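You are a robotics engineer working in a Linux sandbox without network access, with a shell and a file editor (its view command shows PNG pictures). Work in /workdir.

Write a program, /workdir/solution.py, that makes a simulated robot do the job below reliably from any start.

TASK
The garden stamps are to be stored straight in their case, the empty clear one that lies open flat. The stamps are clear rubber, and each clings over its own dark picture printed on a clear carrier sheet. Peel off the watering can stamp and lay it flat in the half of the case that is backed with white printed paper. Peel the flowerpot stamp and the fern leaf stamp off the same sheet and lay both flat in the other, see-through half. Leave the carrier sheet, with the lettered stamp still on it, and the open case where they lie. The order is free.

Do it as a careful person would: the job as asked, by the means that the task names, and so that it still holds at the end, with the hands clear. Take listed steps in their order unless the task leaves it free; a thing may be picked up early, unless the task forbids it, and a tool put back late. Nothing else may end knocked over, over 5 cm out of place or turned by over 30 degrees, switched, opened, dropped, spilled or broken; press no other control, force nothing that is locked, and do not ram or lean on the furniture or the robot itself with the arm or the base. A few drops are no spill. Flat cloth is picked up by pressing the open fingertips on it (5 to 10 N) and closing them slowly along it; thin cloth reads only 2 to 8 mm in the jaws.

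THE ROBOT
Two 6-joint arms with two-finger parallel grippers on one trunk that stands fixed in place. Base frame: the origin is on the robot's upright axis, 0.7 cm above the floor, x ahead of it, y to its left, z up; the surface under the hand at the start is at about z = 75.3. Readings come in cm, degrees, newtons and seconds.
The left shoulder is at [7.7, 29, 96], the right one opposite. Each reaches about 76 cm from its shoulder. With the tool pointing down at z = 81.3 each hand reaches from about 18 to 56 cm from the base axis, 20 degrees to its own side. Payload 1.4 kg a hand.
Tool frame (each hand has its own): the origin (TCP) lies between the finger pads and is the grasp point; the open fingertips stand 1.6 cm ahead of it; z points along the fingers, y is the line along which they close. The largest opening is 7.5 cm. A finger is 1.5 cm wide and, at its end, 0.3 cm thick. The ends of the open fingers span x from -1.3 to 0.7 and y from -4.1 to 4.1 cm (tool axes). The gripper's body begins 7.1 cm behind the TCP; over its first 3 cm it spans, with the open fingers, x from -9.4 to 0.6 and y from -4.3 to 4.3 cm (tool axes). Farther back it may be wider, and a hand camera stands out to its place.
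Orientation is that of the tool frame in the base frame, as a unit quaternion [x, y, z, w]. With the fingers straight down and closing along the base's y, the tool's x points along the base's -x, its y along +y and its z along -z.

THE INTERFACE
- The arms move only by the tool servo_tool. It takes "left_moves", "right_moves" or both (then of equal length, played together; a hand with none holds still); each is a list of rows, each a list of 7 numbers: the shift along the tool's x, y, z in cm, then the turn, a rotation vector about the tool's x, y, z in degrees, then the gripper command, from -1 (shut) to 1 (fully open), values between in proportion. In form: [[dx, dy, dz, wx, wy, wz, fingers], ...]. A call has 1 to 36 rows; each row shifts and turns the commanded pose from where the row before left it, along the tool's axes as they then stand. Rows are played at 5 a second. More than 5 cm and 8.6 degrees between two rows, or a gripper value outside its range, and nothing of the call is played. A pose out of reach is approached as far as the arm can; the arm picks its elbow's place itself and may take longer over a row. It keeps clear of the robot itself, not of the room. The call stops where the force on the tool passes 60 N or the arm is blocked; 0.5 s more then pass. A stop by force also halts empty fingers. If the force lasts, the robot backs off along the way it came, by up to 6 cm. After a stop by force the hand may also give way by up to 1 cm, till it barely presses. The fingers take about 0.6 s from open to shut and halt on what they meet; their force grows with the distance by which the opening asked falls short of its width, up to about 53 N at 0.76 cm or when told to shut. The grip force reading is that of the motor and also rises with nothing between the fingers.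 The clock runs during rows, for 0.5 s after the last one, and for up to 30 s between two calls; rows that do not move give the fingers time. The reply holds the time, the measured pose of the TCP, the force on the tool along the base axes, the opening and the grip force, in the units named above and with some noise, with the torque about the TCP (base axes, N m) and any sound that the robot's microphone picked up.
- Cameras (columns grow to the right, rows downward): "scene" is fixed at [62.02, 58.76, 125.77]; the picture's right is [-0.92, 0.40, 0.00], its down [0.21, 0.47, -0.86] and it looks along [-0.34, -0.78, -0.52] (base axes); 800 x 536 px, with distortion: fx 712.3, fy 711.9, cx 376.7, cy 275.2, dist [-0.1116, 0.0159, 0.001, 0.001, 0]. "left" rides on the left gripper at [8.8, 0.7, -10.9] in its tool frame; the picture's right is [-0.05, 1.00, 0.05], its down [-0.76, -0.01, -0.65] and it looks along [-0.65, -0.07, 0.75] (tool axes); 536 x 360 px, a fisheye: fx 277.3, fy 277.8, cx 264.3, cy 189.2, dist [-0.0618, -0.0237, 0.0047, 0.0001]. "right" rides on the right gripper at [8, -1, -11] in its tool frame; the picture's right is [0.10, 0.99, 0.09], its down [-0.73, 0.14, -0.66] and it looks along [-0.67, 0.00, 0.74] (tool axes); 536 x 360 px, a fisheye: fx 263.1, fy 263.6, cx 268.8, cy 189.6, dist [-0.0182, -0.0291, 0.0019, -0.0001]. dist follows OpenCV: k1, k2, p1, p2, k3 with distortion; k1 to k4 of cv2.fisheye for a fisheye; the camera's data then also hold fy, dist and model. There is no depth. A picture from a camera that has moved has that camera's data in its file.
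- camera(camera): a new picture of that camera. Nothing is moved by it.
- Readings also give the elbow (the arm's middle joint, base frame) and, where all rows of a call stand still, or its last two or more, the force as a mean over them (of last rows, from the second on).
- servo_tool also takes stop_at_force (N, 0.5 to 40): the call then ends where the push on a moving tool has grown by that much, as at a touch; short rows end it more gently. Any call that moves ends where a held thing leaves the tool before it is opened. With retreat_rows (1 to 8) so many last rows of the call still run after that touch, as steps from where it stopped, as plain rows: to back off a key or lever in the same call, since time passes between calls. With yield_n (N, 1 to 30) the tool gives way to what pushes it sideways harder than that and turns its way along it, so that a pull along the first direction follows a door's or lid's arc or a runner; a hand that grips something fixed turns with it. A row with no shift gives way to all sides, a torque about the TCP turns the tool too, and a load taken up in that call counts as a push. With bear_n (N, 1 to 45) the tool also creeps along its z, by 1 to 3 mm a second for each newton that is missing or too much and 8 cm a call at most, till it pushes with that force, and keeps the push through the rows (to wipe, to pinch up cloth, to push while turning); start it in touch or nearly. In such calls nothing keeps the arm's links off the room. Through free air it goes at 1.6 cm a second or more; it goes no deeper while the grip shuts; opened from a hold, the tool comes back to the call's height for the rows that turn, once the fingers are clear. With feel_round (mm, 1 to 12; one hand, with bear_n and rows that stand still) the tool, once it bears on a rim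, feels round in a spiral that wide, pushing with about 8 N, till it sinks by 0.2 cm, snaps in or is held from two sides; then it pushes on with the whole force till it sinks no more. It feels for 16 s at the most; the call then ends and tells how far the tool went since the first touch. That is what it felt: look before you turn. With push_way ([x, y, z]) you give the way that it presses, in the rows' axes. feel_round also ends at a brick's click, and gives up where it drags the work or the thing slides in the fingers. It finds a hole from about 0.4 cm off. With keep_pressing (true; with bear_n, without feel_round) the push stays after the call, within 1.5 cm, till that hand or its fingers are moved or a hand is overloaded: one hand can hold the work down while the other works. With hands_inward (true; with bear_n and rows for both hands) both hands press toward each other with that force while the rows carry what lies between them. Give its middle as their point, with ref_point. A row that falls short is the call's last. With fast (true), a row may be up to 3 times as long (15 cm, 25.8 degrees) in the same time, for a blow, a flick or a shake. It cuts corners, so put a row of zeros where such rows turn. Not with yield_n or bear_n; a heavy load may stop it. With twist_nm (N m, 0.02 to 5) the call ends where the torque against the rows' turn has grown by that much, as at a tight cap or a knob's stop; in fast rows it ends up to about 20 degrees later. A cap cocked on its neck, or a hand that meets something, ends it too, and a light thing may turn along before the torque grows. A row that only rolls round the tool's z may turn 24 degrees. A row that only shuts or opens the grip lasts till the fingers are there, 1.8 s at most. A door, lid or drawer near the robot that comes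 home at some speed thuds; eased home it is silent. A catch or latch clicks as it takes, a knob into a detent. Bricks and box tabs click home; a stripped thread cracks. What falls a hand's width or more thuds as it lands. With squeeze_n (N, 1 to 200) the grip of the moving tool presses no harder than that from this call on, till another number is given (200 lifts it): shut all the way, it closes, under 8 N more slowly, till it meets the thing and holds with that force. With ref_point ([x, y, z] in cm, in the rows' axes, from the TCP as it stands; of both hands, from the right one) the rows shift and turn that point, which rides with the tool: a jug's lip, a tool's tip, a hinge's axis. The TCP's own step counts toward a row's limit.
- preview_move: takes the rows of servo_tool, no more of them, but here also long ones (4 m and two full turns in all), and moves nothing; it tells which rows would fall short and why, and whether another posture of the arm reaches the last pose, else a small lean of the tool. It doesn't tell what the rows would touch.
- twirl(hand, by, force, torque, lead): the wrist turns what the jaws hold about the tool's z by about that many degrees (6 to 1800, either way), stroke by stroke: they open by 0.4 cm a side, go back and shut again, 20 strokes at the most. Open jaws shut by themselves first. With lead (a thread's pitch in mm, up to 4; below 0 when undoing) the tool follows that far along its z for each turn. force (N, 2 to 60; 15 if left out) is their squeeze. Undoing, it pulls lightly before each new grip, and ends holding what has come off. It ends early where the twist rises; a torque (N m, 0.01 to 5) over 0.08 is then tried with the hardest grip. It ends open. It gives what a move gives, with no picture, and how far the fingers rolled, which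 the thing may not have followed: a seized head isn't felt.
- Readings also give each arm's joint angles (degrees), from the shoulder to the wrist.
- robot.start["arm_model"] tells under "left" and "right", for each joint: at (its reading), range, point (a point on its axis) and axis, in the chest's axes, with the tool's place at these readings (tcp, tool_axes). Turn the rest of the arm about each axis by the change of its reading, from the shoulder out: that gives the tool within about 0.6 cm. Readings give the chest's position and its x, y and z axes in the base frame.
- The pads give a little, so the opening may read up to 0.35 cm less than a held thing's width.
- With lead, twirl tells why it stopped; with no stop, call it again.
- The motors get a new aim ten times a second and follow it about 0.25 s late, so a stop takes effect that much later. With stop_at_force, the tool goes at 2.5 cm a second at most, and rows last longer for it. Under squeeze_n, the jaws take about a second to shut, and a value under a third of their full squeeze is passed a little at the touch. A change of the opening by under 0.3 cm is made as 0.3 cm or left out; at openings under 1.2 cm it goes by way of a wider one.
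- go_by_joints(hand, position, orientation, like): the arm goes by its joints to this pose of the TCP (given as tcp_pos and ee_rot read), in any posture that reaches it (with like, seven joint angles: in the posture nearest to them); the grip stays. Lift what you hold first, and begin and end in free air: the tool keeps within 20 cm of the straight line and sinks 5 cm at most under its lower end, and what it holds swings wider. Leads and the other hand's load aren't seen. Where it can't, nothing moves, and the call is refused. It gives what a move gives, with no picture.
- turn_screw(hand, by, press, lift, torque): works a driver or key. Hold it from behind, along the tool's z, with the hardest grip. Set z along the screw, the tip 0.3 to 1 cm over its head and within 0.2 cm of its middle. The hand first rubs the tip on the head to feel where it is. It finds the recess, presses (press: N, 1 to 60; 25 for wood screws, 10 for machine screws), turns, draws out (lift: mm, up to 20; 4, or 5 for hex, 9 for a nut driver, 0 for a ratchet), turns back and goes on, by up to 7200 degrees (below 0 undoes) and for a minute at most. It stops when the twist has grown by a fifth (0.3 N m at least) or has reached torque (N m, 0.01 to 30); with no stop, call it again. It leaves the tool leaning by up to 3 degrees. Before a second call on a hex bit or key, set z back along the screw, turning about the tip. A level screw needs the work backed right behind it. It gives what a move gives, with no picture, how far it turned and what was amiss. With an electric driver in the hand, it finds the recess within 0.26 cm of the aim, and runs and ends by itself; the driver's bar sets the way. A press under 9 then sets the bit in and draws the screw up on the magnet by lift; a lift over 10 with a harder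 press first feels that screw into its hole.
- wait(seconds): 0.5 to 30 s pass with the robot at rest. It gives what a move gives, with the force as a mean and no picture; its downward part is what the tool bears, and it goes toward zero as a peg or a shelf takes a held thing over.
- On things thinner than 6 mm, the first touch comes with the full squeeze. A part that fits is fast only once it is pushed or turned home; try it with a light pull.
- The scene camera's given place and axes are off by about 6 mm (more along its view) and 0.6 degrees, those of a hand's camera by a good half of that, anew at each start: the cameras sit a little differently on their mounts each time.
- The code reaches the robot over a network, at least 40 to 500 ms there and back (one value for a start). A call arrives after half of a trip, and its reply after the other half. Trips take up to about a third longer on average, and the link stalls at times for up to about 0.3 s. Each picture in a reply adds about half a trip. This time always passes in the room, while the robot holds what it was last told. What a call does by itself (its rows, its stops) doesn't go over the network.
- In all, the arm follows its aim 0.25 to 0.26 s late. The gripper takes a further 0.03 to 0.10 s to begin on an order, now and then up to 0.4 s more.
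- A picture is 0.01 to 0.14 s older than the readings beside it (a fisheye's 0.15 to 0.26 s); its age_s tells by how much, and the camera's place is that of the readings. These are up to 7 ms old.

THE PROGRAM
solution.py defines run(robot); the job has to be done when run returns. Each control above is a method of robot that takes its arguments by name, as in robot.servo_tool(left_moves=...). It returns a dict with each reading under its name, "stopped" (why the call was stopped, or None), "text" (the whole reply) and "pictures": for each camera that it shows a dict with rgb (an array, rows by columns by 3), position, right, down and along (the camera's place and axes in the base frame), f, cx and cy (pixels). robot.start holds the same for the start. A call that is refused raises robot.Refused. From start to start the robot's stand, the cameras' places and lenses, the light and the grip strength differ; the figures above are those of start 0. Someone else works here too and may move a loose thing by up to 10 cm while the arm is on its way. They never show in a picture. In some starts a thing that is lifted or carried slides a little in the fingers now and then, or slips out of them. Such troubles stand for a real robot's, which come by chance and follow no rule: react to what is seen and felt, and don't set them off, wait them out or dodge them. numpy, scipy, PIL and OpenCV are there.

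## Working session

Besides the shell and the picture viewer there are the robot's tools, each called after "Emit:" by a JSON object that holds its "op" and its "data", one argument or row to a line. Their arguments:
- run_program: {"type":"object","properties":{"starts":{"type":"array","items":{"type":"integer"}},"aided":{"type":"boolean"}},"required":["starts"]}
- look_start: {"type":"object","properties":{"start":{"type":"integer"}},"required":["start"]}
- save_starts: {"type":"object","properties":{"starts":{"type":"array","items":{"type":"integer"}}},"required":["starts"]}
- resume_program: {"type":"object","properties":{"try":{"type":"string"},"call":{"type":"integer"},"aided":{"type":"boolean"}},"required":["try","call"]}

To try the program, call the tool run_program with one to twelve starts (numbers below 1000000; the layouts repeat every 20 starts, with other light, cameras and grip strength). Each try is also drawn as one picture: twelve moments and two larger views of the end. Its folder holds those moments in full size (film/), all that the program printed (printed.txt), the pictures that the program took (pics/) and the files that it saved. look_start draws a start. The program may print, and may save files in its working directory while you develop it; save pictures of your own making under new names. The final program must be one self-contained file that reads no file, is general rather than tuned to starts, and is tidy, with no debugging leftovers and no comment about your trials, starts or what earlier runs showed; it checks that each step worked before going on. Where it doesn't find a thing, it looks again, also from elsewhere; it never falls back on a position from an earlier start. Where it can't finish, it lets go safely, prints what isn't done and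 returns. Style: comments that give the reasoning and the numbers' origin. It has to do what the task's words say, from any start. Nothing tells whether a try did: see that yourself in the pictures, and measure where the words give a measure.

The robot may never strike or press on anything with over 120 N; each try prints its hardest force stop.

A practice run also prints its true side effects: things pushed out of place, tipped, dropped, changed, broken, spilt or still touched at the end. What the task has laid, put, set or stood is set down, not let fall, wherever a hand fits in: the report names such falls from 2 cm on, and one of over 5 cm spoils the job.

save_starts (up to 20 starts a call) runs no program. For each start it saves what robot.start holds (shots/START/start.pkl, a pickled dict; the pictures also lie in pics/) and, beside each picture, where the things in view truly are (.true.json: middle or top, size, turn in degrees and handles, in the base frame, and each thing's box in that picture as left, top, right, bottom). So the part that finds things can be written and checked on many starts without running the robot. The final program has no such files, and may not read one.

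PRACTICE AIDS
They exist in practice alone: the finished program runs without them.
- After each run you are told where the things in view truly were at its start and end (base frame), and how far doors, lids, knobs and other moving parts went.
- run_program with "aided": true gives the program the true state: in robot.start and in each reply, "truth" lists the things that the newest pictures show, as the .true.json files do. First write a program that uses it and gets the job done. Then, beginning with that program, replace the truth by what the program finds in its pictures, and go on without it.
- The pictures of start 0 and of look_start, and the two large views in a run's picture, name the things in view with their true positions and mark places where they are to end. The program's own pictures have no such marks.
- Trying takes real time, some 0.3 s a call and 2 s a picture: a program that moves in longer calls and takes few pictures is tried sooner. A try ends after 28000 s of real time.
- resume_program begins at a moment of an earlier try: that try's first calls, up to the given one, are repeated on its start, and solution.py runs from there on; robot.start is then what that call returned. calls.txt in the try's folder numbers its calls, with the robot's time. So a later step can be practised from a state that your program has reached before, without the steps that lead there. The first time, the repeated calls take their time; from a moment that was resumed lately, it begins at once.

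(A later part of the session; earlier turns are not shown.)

Emit:
{"op": "run_program", "data": {
  "starts": [9,0,5,38,4,14],
  "aided": true
}}

```text
start 9: the program ran to its end; ended at 921 s after 810 calls; force stops 0; side effects: none; picture: runs/028_start9/film.png
truly, at the start (base frame, cm): watering can stamp middle [58.7, 12.7, 75.6], turned 4.0 degrees; garden stamp case cover tray top [40.9, 13.4, 75.5], turned -86.0 degrees; flowerpot stamp middle [57.6, 1.8, 75.6], turned 4.0 degrees; garden stamp case base tray top [42.0, -1.5, 75.5], turned -86.0 degrees; fern stamp middle [61.7, 3.5, 75.6], turned 4.0 degrees; garden stamp case middle [42.0, -1.6, 75.6], turned -86.0 degrees; garden stamp case lid middle [40.9, 14.0, 75.5], turned to 90.0 degrees (shut 0.0, open 90.0); garden stamp case sleeve middle [40.9, 13.5, 75.3], turned to -0.0 degrees (shut 0.0, open 5.0); garden stamp case spine middle [41.4, 6.0, 75.3], turned to 90.0 degrees (shut 0.0, open 90.0); watering can stamp sheet middle [59.4, 7.8, 75.4], turned 4.0 degrees; thank-you stamp middle [59.3, 8.4, 75.6], turned 4.0 degrees
truly, at the end (base frame, cm): watering can stamp middle [61.3, 12.6, 75.6], turned 5.0 degrees; garden stamp case cover tray top [40.9, 13.4, 75.5], turned -86.0 degrees; flowerpot stamp middle [60.3, 1.7, 75.6], turned 5.0 degrees; garden stamp case base tray top [42.0, -1.5, 75.5], turned -86.0 degrees; fern stamp middle [64.4, 3.5, 75.6], turned 5.0 degrees; watering can stamp sheet middle [62.0, 7.7, 75.4], turned 5.0 degrees; thank-you stamp middle [62.0, 8.3, 75.6], turned 5.0 degrees; desk mat middle [79.2, 9.2, 75.3], turned -85.0 degrees; garden stamp case middle [42.0, -1.6, 75.6], turned -86.0 degrees; garden stamp case spine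 middle [41.4, 6.0, 75.3], turned to 90.0 degrees (shut 0.0, open 90.0); moth stamp middle [84.9, 3.3, 75.6], turned -87.0 degrees; garden stamp case sleeve middle [40.9, 13.5, 75.3], turned to -0.0 degrees (shut 0.0, open 5.0); garden stamp case lid middle [40.9, 14.0, 75.5], turned to 90.0 degrees (shut 0.0, open 90.0); tea stamp case spine middle [79.0, -16.9, 76.6], turned to -0.0 degrees (shut 0.0, open 90.0); daisy stamp sheet middle [89.8, 3.6, 75.4], turned -87.0 degrees; cardstock sheet middle [62.5, 33.1, 75.2], its own corners [[53.4, 39.2, 75.2], [53.6, 26.5, 75.2], [71.7, 26.9, 75.2], [71.5, 39.6, 75.2]], 100% lying open
truly, parts that move: garden stamp case lid turns from 0 (shut) to 90 (open) degrees: 90 at the start, 90 to 90 on the way, 90 at the end; garden stamp case sleeve turns from 0 (shut) to 5 (open) degrees: -0 at the start, -0 to -0 on the way, -0 at the end; garden stamp case spine turns from 0 (shut) to 90 (open) degrees: 90 at the start, 90 to 90 on the way, 90 at the end; tea stamp case spine turns from 0 (shut) to 90 (open) degrees: -0 at the start, -0 to -0 on the way, -0 at the end; tea stamp case sleeve turns from 0 (shut) to 5 (open) degrees: -0 at the start, -0 to -0 on the way, -0 at the end

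start 0: the program ran to its end; ended at 576 s after 463 calls; force stops 0; side effects: none; picture: runs/028_start0/film.png
truly, at the start (base frame, cm): watering can stamp middle [56.4, 7.4, 75.7], turned 3.0 degrees; garden stamp case cover tray top [38.6, 8.5, 75.6], turned -87.0 degrees; flowerpot stamp middle [55.0, -3.5, 75.7], turned 3.0 degrees; garden stamp case base tray top [39.3, -6.4, 75.6], turned -87.0 degrees; fern stamp middle [59.1, -1.8, 75.7], turned 3.0 degrees; garden stamp case middle [39.3, -6.5, 75.7], turned -87.0 degrees; garden stamp case spine middle [38.9, 1.1, 75.4], turned to 90.0 degrees (shut 0.0, open 90.0); garden stamp case lid middle [38.6, 9.1, 75.6], turned to 90.0 degrees (shut 0.0, open 90.0); garden stamp case sleeve middle [38.6, 8.7, 75.4], turned to -0.0 degrees (shut 0.0, open 5.0); watering can stamp sheet middle [56.9, 2.4, 75.5], turned 3.0 degrees; thank-you stamp middle [56.9, 3.0, 75.7], turned 3.0 degrees; cardstock sheet middle [60.8, 27.6, 75.4], its own corners [[51.8, 34.1, 75.4], [51.7, 21.4, 75.4], [69.8, 21.2, 75.4], [69.9, 33.9, 75.4]], 100% lying open; tea stamp case spine middle [75.8, -22.8, 76.7], turned to -0.0 degrees (shut 0.0, open 90.0); desk mat middle [74.2, 3.2, 75.4], turned -87.0 degrees; tea stamp case sleeve middle [76.1, -29.4, 77.4], turned to -0.0 degrees (shut 0.0, open 5.0); tea stamp case lid middle [76.2, -29.9, 77.2], turned to -0.0 degrees (shut 0.0, open 90.0)
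truly, at the end (base frame, cm): watering can stamp middle [58.2, 13.5, 75.7], turned -6.0 degrees; garden stamp case cover tray top [38.6, 8.5, 75.6], turned -87.0 degrees; flowerpot stamp middle [55.1, 2.9, 75.7], turned -6.0 degrees; garden stamp case base tray top [39.3, -6.4, 75.6], turned -87.0 degrees; fern stamp middle [58.4, 4.3, 75.7], turned -6.0 degrees; watering can stamp sheet middle [57.8, 8.4, 75.6], turned -6.0 degrees; thank-you stamp middle [57.9, 9.0, 75.7], turned -6.0 degrees; desk mat middle [75.0, 6.4, 75.4], turned -96.0 degrees; garden stamp case spine middle [38.9, 1.1, 75.4], turned to 90.0 degrees (shut 0.0, open 90.0); garden stamp case sleeve middle [38.6, 8.7, 75.4], turned to -0.0 degrees (shut 0.0, open 5.0); garden stamp case lid middle [38.6, 9.1, 75.6], turned to 90.0 degrees (shut 0.0, open 90.0); garden stamp case middle [39.3, -6.5, 75.7], turned -87.0 degrees; moth stamp middle [79.8, -0.7, 75.7], turned -97.0 degrees; cardstock sheet middle [61.4, 31.3, 75.4], its own corners [[52.7, 38.0, 75.4], [52.1, 25.3, 75.4], [70.2, 24.6, 75.4], [70.7, 37.3, 75.4]], 100% lying open; daisy stamp sheet middle [84.6, -1.3, 75.5], turned -97.0 degrees; daisy stamp middle [89.8, -0.1, 75.7], turned -97.0 degrees
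truly, parts that move: garden stamp case spine turns from 0 (shut) to 90 (open) degrees: 90 at the start, 90 to 90 on the way, 90 at the end; garden stamp case lid turns from 0 (shut) to 90 (open) degrees: 90 at the start, 90 to 90 on the way, 90 at the end; garden stamp case sleeve turns from 0 (shut) to 5 (open) degrees: -0 at the start, -0 to -0 on the way, -0 at the end; tea stamp case spine turns from 0 (shut) to 90 (open) degrees: -0 at the start, -0 to -0 on the way, -0 at the end; tea stamp case sleeve turns from 0 (shut) to 5 (open) degrees: -0 at the start, -0 to -0 on the way, -0 at the end; tea stamp case lid turns from 0 (shut) to 90 (open) degrees: -0 at the start, -0 to -0 on the way, -0 at the end; butterfly stamp case spine turns from 0 (shut) to 90 (open) degrees: -0 at the start, -0 to -0 on the way, -0 at the end

start 5: the program ran to its end; ended at 1306 s after 1101 calls; force stops 0; side effects: none; picture: runs/028_start5/film.png
truly, at the start (base frame, cm): watering can stamp middle [44.5, 0.4, 76.2], turned -5.0 degrees; garden stamp case cover tray top [27.0, 3.9, 76.1], turned -95.0 degrees; flowerpot stamp middle [41.6, -10.2, 76.2], turned -5.0 degrees; garden stamp case base tray top [25.6, -10.9, 76.1], turned -95.0 degrees; fern stamp middle [45.9, -9.2, 76.2], turned -5.0 degrees; garden stamp case middle [25.6, -11.0, 76.2], turned -95.0 degrees; watering can stamp sheet middle [44.3, -4.6, 76.0], turned -5.0 degrees; thank-you stamp middle [44.3, -4.0, 76.2], turned -5.0 degrees; garden stamp case spine middle [26.3, -3.4, 75.9], turned to 90.0 degrees (shut 0.0, open 90.0); garden stamp case sleeve middle [27.0, 4.1, 75.9], turned to -0.0 degrees (shut 0.0, open 5.0); garden stamp case lid middle [27.1, 4.5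, 76.1], turned to 90.0 degrees (shut 0.0, open 90.0); tea stamp case spine middle [59.6, -32.2, 77.2], turned to -0.0 degrees (shut 0.0, open 90.0); desk mat middle [61.5, -6.2, 75.9], turned -95.0 degrees; cardstock sheet middle [53.5, 35.2, 75.9], its own corners [[44.9, 42.1, 75.9], [44.1, 29.4, 75.9], [62.2, 28.3, 75.9], [62.9, 41.0, 75.9]], 100% lying open; tea stamp case sleeve middle [59.0, -38.8, 77.9], turned to -0.0 degrees (shut 0.0, open 5.0); tea stamp case lid middle [58.9, -39.3, 77.7], turned to -0.0 degrees (shut 0.0, open 90.0)
truly, at the end (base frame, cm): watering can stamp middle [47.8, 2.6, 76.2], turned -8.0 degrees; garden stamp case cover tray top [27.0, 3.9, 76.1], turned -95.0 degrees; flowerpot stamp middle [44.5, -7.9, 76.2], turned -8.0 degrees; garden stamp case base tray top [25.6, -10.9, 76.1], turned -95.0 degrees; fern stamp middle [48.3, -7.2, 76.2], turned -8.0 degrees; watering can stamp sheet middle [47.4, -2.4, 76.1], turned -8.0 degrees; thank-you stamp middle [47.5, -1.8, 76.2], turned -8.0 degrees; desk mat middle [64.5, -4.7, 75.9], turned -98.0 degrees; moth stamp middle [68.8, -11.8, 76.2], turned -99.0 degrees; garden stamp case middle [25.6, -11.0, 76.2], turned -95.0 degrees; garden stamp case spine middle [26.3, -3.4, 75.9], turned to 90.0 degrees (shut 0.0, open 90.0); garden stamp case sleeve middle [27.0, 4.1, 75.9], turned to -0.0 degrees (shut 0.0, open 5.0); garden stamp case lid middle [27.1, 4.5, 76.1], turned to 90.0 degrees (shut 0.0, open 90.0); tea stamp case spine middle [59.6, -32.2, 77.2], turned to -0.0 degrees (shut 0.0, open 90.0); best-wishes stamp middle [73.4, -12.5, 76.2], turned -99.0 degrees; daisy stamp sheet middle [73.6, -12.6, 76.0], turned -99.0 degrees
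truly, parts that move: garden stamp case spine turns from 0 (shut) to 90 (open) degrees: 90 at the start, 90 to 90 on the way, 90 at the end; garden stamp case sleeve turns from 0 (shut) to 5 (open) degrees: -0 at the start, -0 to -0 on the way, -0 at the end; garden stamp case lid turns from 0 (shut) to 90 (open) degrees: 90 at the start, 90 to 90 on the way, 90 at the end; tea stamp case spine turns from 0 (shut) to 90 (open) degrees: -0 at the start, -0 to -0 on the way, -0 at the end; tea stamp case sleeve turns from 0 (shut) to 5 (open) degrees: -0 at the start, -0 to -0 on the way, -0 at the end; tea stamp case lid turns from 0 (shut) to 90 (open) degrees: -0 at the start, -0 to -0 on the way, -0 at the end

start 38: the program ran to its end; ended at 800 s after 757 calls; force stops 0; side effects: none; picture: runs/028_start38/film.png
truly, at the start (base frame, cm): watering can stamp middle [48.4, 2.5, 77.1], turned 6.0 degrees; garden stamp case cover tray top [30.6, 2.7, 77.1], turned -84.0 degrees; flowerpot stamp middle [47.6, -8.4, 77.1], turned 6.0 degrees; garden stamp case base tray top [32.0, -12.2, 77.1], turned -84.0 degrees; fern stamp middle [51.6, -6.6, 77.1], turned 6.0 degrees; garden stamp case middle [32.1, -12.3, 77.1], turned -84.0 degrees; cardstock sheet middle [50.6, 38.4, 76.8], its own corners [[40.8, 43.5, 76.8], [42.5, 30.9, 76.8], [60.4, 33.3, 76.8], [58.7, 45.9, 76.8]], 100% lying open; garden stamp case spine middle [31.3, -4.7, 76.9], turned to 90.0 degrees (shut 0.0, open 90.0); garden stamp case sleeve middle [30.5, 2.8, 76.8], turned to -0.0 degrees (shut 0.0, open 5.0); garden stamp case lid middle [30.5, 3.3, 77.0], turned to 90.0 degrees (shut 0.0, open 90.0); watering can stamp sheet middle [49.2, -2.4, 77.0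], turned 6.0 degrees; thank-you stamp middle [49.1, -1.8, 77.1], turned 6.0 degrees; cardstock sheet middle [51.6, 23.0, 76.8], its own corners [[42.3, 28.9, 76.8], [42.9, 16.2, 76.8], [61.0, 17.0, 76.8], [60.4, 29.7, 76.8]], 100% lying open; tea label middle [66.7, 47.3, 76.8], turned -78.0 degrees; months label middle [69.3, 47.8, 76.8], turned -78.0 degrees; label liner middle [69.3, 47.8, 76.8], turned -78.0 degrees
truly, at the end (base frame, cm): watering can stamp middle [49.5, 9.5, 77.2], turned -5.0 degrees; garden stamp case cover tray top [30.6, 2.7, 77.1], turned -84.0 degrees; flowerpot stamp middle [46.7, -1.1, 77.2], turned -5.0 degrees; garden stamp case base tray top [32.0, -12.2, 77.1], turned -84.0 degrees; fern stamp middle [50.8, -0.1, 77.2], turned -4.0 degrees; watering can stamp sheet middle [49.3, 4.4, 77.0], turned -5.0 degrees; thank-you stamp middle [49.3, 5.0, 77.2], turned -5.0 degrees; desk mat middle [66.5, 2.8, 76.9], turned -95.0 degrees; garden stamp case spine middle [31.3, -4.7, 76.9], turned to 90.0 degrees (shut 0.0, open 90.0); garden stamp case sleeve middle [30.5, 2.8, 76.8], turned to -0.0 degrees (shut 0.0, open 5.0); garden stamp case lid middle [30.5, 3.3, 77.0], turned to 90.0 degrees (shut 0.0, open 90.0); moth stamp middle [71.4, -4.4, 77.1], turned -96.0 degrees; garden stamp case middle [32.1, -12.3, 77.1], turned -84.0 degrees; best-wishes stamp middle [76.1, -4.8, 77.1], turned -96.0 degrees; daisy stamp sheet middle [76.3, -4.8, 77.0], turned -96.0 degrees; cardstock sheet middle [52.1, 29.3, 76.8], its own corners [[43.6, 36.3, 76.8], [42.6, 23.7, 76.8], [60.7, 22.3, 76.8], [61.7, 34.9, 76.8]], 100% lying open
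truly, parts that move: garden stamp case spine turns from 0 (shut) to 90 (open) degrees: 90 at the start, 90 to 90 on the way, 90 at the end; garden stamp case sleeve turns from 0 (shut) to 5 (open) degrees: -0 at the start, -0 to -0 on the way, -0 at the end; garden stamp case lid turns from 0 (shut) to 90 (open) degrees: 90 at the start, 90 to 90 on the way, 90 at the end; tea stamp case spine turns from 0 (shut) to 90 (open) degrees: -0 at the start, -0 to -0 on the way, -0 at the end; leaf stamp case spine turns from 0 (shut) to 90 (open) degrees: 0 at the start, 0 to 0 on the way, 0 at the end; butterfly stamp case spine turns from 0 (shut) to 90 (open) degrees: 0 at the start, 0 to 0 on the way, -0 at the end; tea stamp case sleeve turns from 0 (shut) to 5 (open) degrees: -0 at the start, -0 to -0 on the way, -0 at the end; tea stamp case lid turns from 0 (shut) to 90 (open) degrees: -0 at the start, -0 to -0 on the way, -0 at the end

start 4: the program ran to its end; ended at 1081 s after 918 calls; force stops 0; side effects: none; picture: runs/028_start4/film.png
truly, at the start (base frame, cm): watering can stamp middle [60.1, 10.0, 77.3], turned 6.0 degrees; garden stamp case cover tray top [42.2, 10.0, 77.2], turned -84.0 degrees; flowerpot stamp middle [59.3, -1.0, 77.3], turned 6.0 degrees; garden stamp case base tray top [43.8, -4.8, 77.2], turned -84.0 degrees; fern stamp middle [63.4, 0.9, 77.3], turned 6.0 degrees; garden stamp case middle [43.8, -4.9, 77.3], turned -84.0 degrees; garden stamp case lid middle [42.2, 10.6, 77.2], turned to 90.0 degrees (shut 0.0, open 90.0); garden stamp case sleeve middle [42.2, 10.2, 77.0], turned to -0.0 degrees (shut 0.0, open 5.0); garden stamp case spine middle [43.0, 2.7, 77.1], turned to 90.0 degrees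 (shut 0.0, open 90.0); watering can stamp sheet middle [60.9, 5.0, 77.2], turned 6.0 degrees; thank-you stamp middle [60.8, 5.6, 77.3], turned 6.0 degrees; cardstock sheet middle [63.2, 30.4, 77.0], its own corners [[53.9, 36.3, 77.0], [54.5, 23.6, 77.0], [72.6, 24.6, 77.0], [71.9, 37.2, 77.0]], 100% lying open
truly, at the end (base frame, cm): watering can stamp middle [61.4, 16.2, 77.4], turned -2.0 degrees; garden stamp case cover tray top [42.2, 10.0, 77.2], turned -84.0 degrees; flowerpot stamp middle [59.2, 5.3, 77.4], turned -2.0 degrees; garden stamp case base tray top [43.8, -4.8, 77.2], turned -84.0 degrees; fern stamp middle [62.7, 6.9, 77.3], turned -3.0 degrees; watering can stamp sheet middle [61.5, 11.0, 77.2], turned -2.0 degrees; thank-you stamp middle [61.5, 11.6, 77.4], turned -2.0 degrees; desk mat middle [78.8, 10.4, 77.0], turned -92.0 degrees; garden stamp case spine middle [43.0, 2.7, 77.1], turned to 90.0 degrees (shut 0.0, open 90.0); garden stamp case sleeve middle [42.2, 10.2, 77.0], turned to -0.0 degrees (shut 0.0, open 5.0); garden stamp case lid middle [42.2, 10.6, 77.2], turned to 90.0 degrees (shut 0.0, open 90.0); garden stamp case middle [43.8, -4.9, 77.3], turned -84.0 degrees; daisy stamp sheet middle [88.6, 3.5, 77.2], turned -94.0 degrees; cardstock sheet middle [63.4, 33.5, 77.0], its own corners [[54.6, 40.1, 77.0], [54.2, 27.4, 77.0], [72.3, 26.9, 77.0], [72.7, 39.5, 77.0]], 100% lying open; tea stamp case spine middle [81.3, -19.0, 78.3], turned to -0.0 degrees (shut 0.0, open 90.0); butterfly stamp case spine middle [84.5, 37.1, 87.2], turned to -0.0 degrees (shut 0.0, open 90.0)
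truly, parts that move: garden stamp case lid turns from 0 (shut) to 90 (open) degrees: 90 at the start, 90 to 90 on the way, 90 at the end; garden stamp case sleeve turns from 0 (shut) to 5 (open) degrees: -0 at the start, -0 to -0 on the way, -0 at the end; garden stamp case spine turns from 0 (shut) to 90 (open) degrees: 90 at the start, 90 to 90 on the way, 90 at the end; tea stamp case spine turns from 0 (shut) to 90 (open) degrees: -0 at the start, -0 to -0 on the way, -0 at the end; tea stamp case sleeve turns from 0 (shut) to 5 (open) degrees: -0 at the start, -0 to -0 on the way, -0 at the end; butterfly stamp case spine turns from 0 (shut) to 90 (open) degrees: 0 at the start, 0 to 0 on the way, -0 at the end

start 14: the program ran to its end; ended at 1018 s after 888 calls; force stops 0; side effects: none; picture: runs/028_start14/film.png
truly, at the start (base frame, cm): watering can stamp middle [53.8, 4.9, 75.4], turned 2.0 degrees; garden stamp case cover tray top [36.1, 6.1, 75.4], turned -88.0 degrees; flowerpot stamp middle [52.4, -6.0, 75.4], turned 2.0 degrees; garden stamp case base tray top [36.7, -8.8, 75.4], turned -88.0 degrees; fern stamp middle [56.5, -4.4, 75.4], turned 2.0 degrees; garden stamp case lid middle [36.0, 6.7, 75.3], turned to 90.0 degrees (shut 0.0, open 90.0); garden stamp case sleeve middle [36.1, 6.2, 75.1], turned to -0.0 degrees (shut 0.0, open 5.0); garden stamp case middle [36.7, -8.9, 75.4], turned -88.0 degrees; garden stamp case spine middle [36.4, -1.3, 75.2], turned to 90.0 degrees (shut 0.0, open 90.0); cardstock sheet middle [58.3, 25.1, 75.1], its own corners [[49.4, 31.6, 75.1], [49.2, 18.9, 75.1], [67.3, 18.6, 75.1], [67.5, 31.3, 75.1]], 100% lying open; thank-you stamp middle [54.3, 0.5, 75.4], turned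 2.0 degrees; watering can stamp sheet middle [54.3, -0.1, 75.3], turned 2.0 degrees; cardstock sheet middle [58.2, 40.6, 75.1], its own corners [[48.7, 46.3, 75.1], [49.7, 33.6, 75.1], [67.7, 34.9, 75.1], [66.8, 47.6, 75.1]], 100% lying open; desk mat middle [71.6, 0.6, 75.2], turned -88.0 degrees
truly, at the end (base frame, cm): watering can stamp middle [53.4, 5.1, 75.5], turned 2.0 degrees; garden stamp case cover tray top [36.1, 6.1, 75.4], turned -88.0 degrees; flowerpot stamp middle [51.9, -5.8, 75.5], turned 2.0 degrees; garden stamp case base tray top [36.7, -8.8, 75.4], turned -88.0 degrees; fern stamp middle [55.0, -5.4, 75.4], turned 2.0 degrees; watering can stamp sheet middle [53.9, 0.1, 75.3], turned 2.0 degrees; thank-you stamp middle [53.9, 0.7, 75.5], turned 2.0 degrees; desk mat middle [71.2, 0.7, 75.2], turned -88.0 degrees; garden stamp case middle [36.7, -8.9, 75.4], turned -88.0 degrees; garden stamp case spine middle [36.4, -1.3, 75.2], turned to 90.0 degrees (shut 0.0, open 90.0); garden stamp case sleeve middle [36.1, 6.2, 75.1], turned to -0.0 degrees (shut 0.0, open 5.0); garden stamp case lid middle [36.0, 6.7, 75.3], turned to 90.0 degrees (shut 0.0, open 90.0); tea stamp case spine middle [73.1, -25.4, 76.4], turned to -0.0 degrees (shut 0.0, open 90.0); daisy stamp sheet middle [81.6, -5.5, 75.3], turned -90.0 degrees; cardstock sheet middle [58.3, 25.1, 75.1], its own corners [[49.4, 31.6, 75.1], [49.2, 18.9, 75.1], [67.3, 18.6, 75.1], [67.5, 31.3, 75.1]], 100% lying open; tea stamp case sleeve middle [73.4, -32.0, 77.1], turned to -0.0 degrees (shut 0.0, open 5.0)
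truly, parts that move: garden stamp case lid turns from 0 (shut) to 90 (open) degrees: 90 at the start, 90 to 90 on the way, 90 at the end; garden stamp case sleeve turns from 0 (shut) to 5 (open) degrees: -0 at the start, -0 to -0 on the way, -0 at the end; garden stamp case spine turns from 0 (shut) to 90 (open) degrees: 90 at the start, 90 to 90 on the way, 90 at the end; tea stamp case spine turns from 0 (shut) to 90 (open) degrees: -0 at the start, -0 to -0 on the way, -0 at the end; tea stamp case sleeve turns from 0 (shut) to 5 (open) degrees: -0 at the start, -0 to -0 on the way, -0 at the end
```

```bash
cd /workdir && cat dev/br.sh && sh dev/br.sh 028 | head -150
```

```text
cd /workdir; r=$(ls runs | tail -1 | cut -c1-3); for d in runs/${1:-$r}_*; do echo -n "${d#runs/}"; cat $d/brief.txt; cat $d/printed.txt | tail -3; done
028_start0
0 fern: A+[30 s5:1.4:2.2] B-[28 s8:0.4:0.4] fern(1.4,-5.1) y0 C-[29 s8:0.4:0.4] fern(1.4,-5.1) y-1 D+[28 s5:1.8:2.2] A-[27 s6:0.4:0.4] fern(1.1,-4.2) y-1 B-[25 s7:0.4:0.4] fern(1.2,-4.2) y-1 C+[28 s5:1.8:2.4] D-[22 s5:0.4:0.4] fern(1.0,-4.0) y0 028_start14
0 fern: B+[20 s5:2.2:2.2] C+[22 s5:1.6:2.2] D+[22 s6:1.7:2.2] A-[17 s8:0.7:0.6] fern(0.0,-5.1) y-1 B-[13 s0:0.6:0.6] fern(-2.3,-5.7) y-2 C-[13 s8:0.7:0.6] fern(-4.7,-6.5) y-1 D+[14 s8:0.6:2.3] A+[18 s7:1.6:2.1] 028_start38
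0 fern: A+[14 s5:1.7:2.1] B-[15 s0:0.3:0.3] fern(1.4,-4.5) y-1 C-[14 s8:0.3:0.3] fern(1.4,-4.6) y0 D+[14 s5:1.8:2.3] A-[19 s7:0.3:0.3] fern(3.0,-5.0) y0 B-[20 s8:0.3:0.3] fern(2.9,-5.0) y-1 C-[20 s7:0.3:0.3] fern(3.0,-4.9) y0 D+[19 s7:1.7:2.2] 028_start4
0 fern: C-[44 s8:0.3:0.3] fern(2.1,-4.4) y0 D-[47 s6:0.3:0.3] fern(2.1,-4.3) y0 A+[46 s5:1.9:2.1] B+[42 s7:2.4:2.4] C-[40 s6:0.3:0.3] fern(1.8,-4.2) y-2 D+[38 s5:1.3:2.1] A+[40 s7:1.8:2.1] B+[38 s7:2.1:2.1] 028_start5
0 fern: C+[13 s4:1.7:2.3] D+[14 s7:1.4:2.3] A-[14 s8:0.7:0.7] fern(-0.3,-5.5) y-2 B-[14 s0:0.7:0.7] fern(-2.1,-5.7) y-5 C-[14 s8:0.6:0.7] fern(-3.2,-6.0) y-3 D-[14 s8:0.8:0.9] fern(-4.6,-5.6) y-10 A+[14 s8:0.7:2.4] B-[14 s7:0.4:0.4] fern(1.6,-4.6) y0 028_start9
0 fern: C-[34 s4:0.3:0.3] fern(2.0,-4.4) y0 D-[34 s7:0.3:0.4] fern(2.0,-4.4) y0 A-[37 s1:0.3:0.3] fern(2.0,-4.3) y0 B-[39 s5:0.4:0.4] fern(2.1,-4.4) y0 C-[35 s3:0.3:0.3] fern(2.1,-4.4) y0 D-[35 s8:0.3:0.4] fern(2.0,-4.4) y0 A-[37 s3:0.4:0.4] fern(2.0,-4.4) y0 B-[39 s1:0.3:0.3] fern(2.0,-4.4) y0 
```

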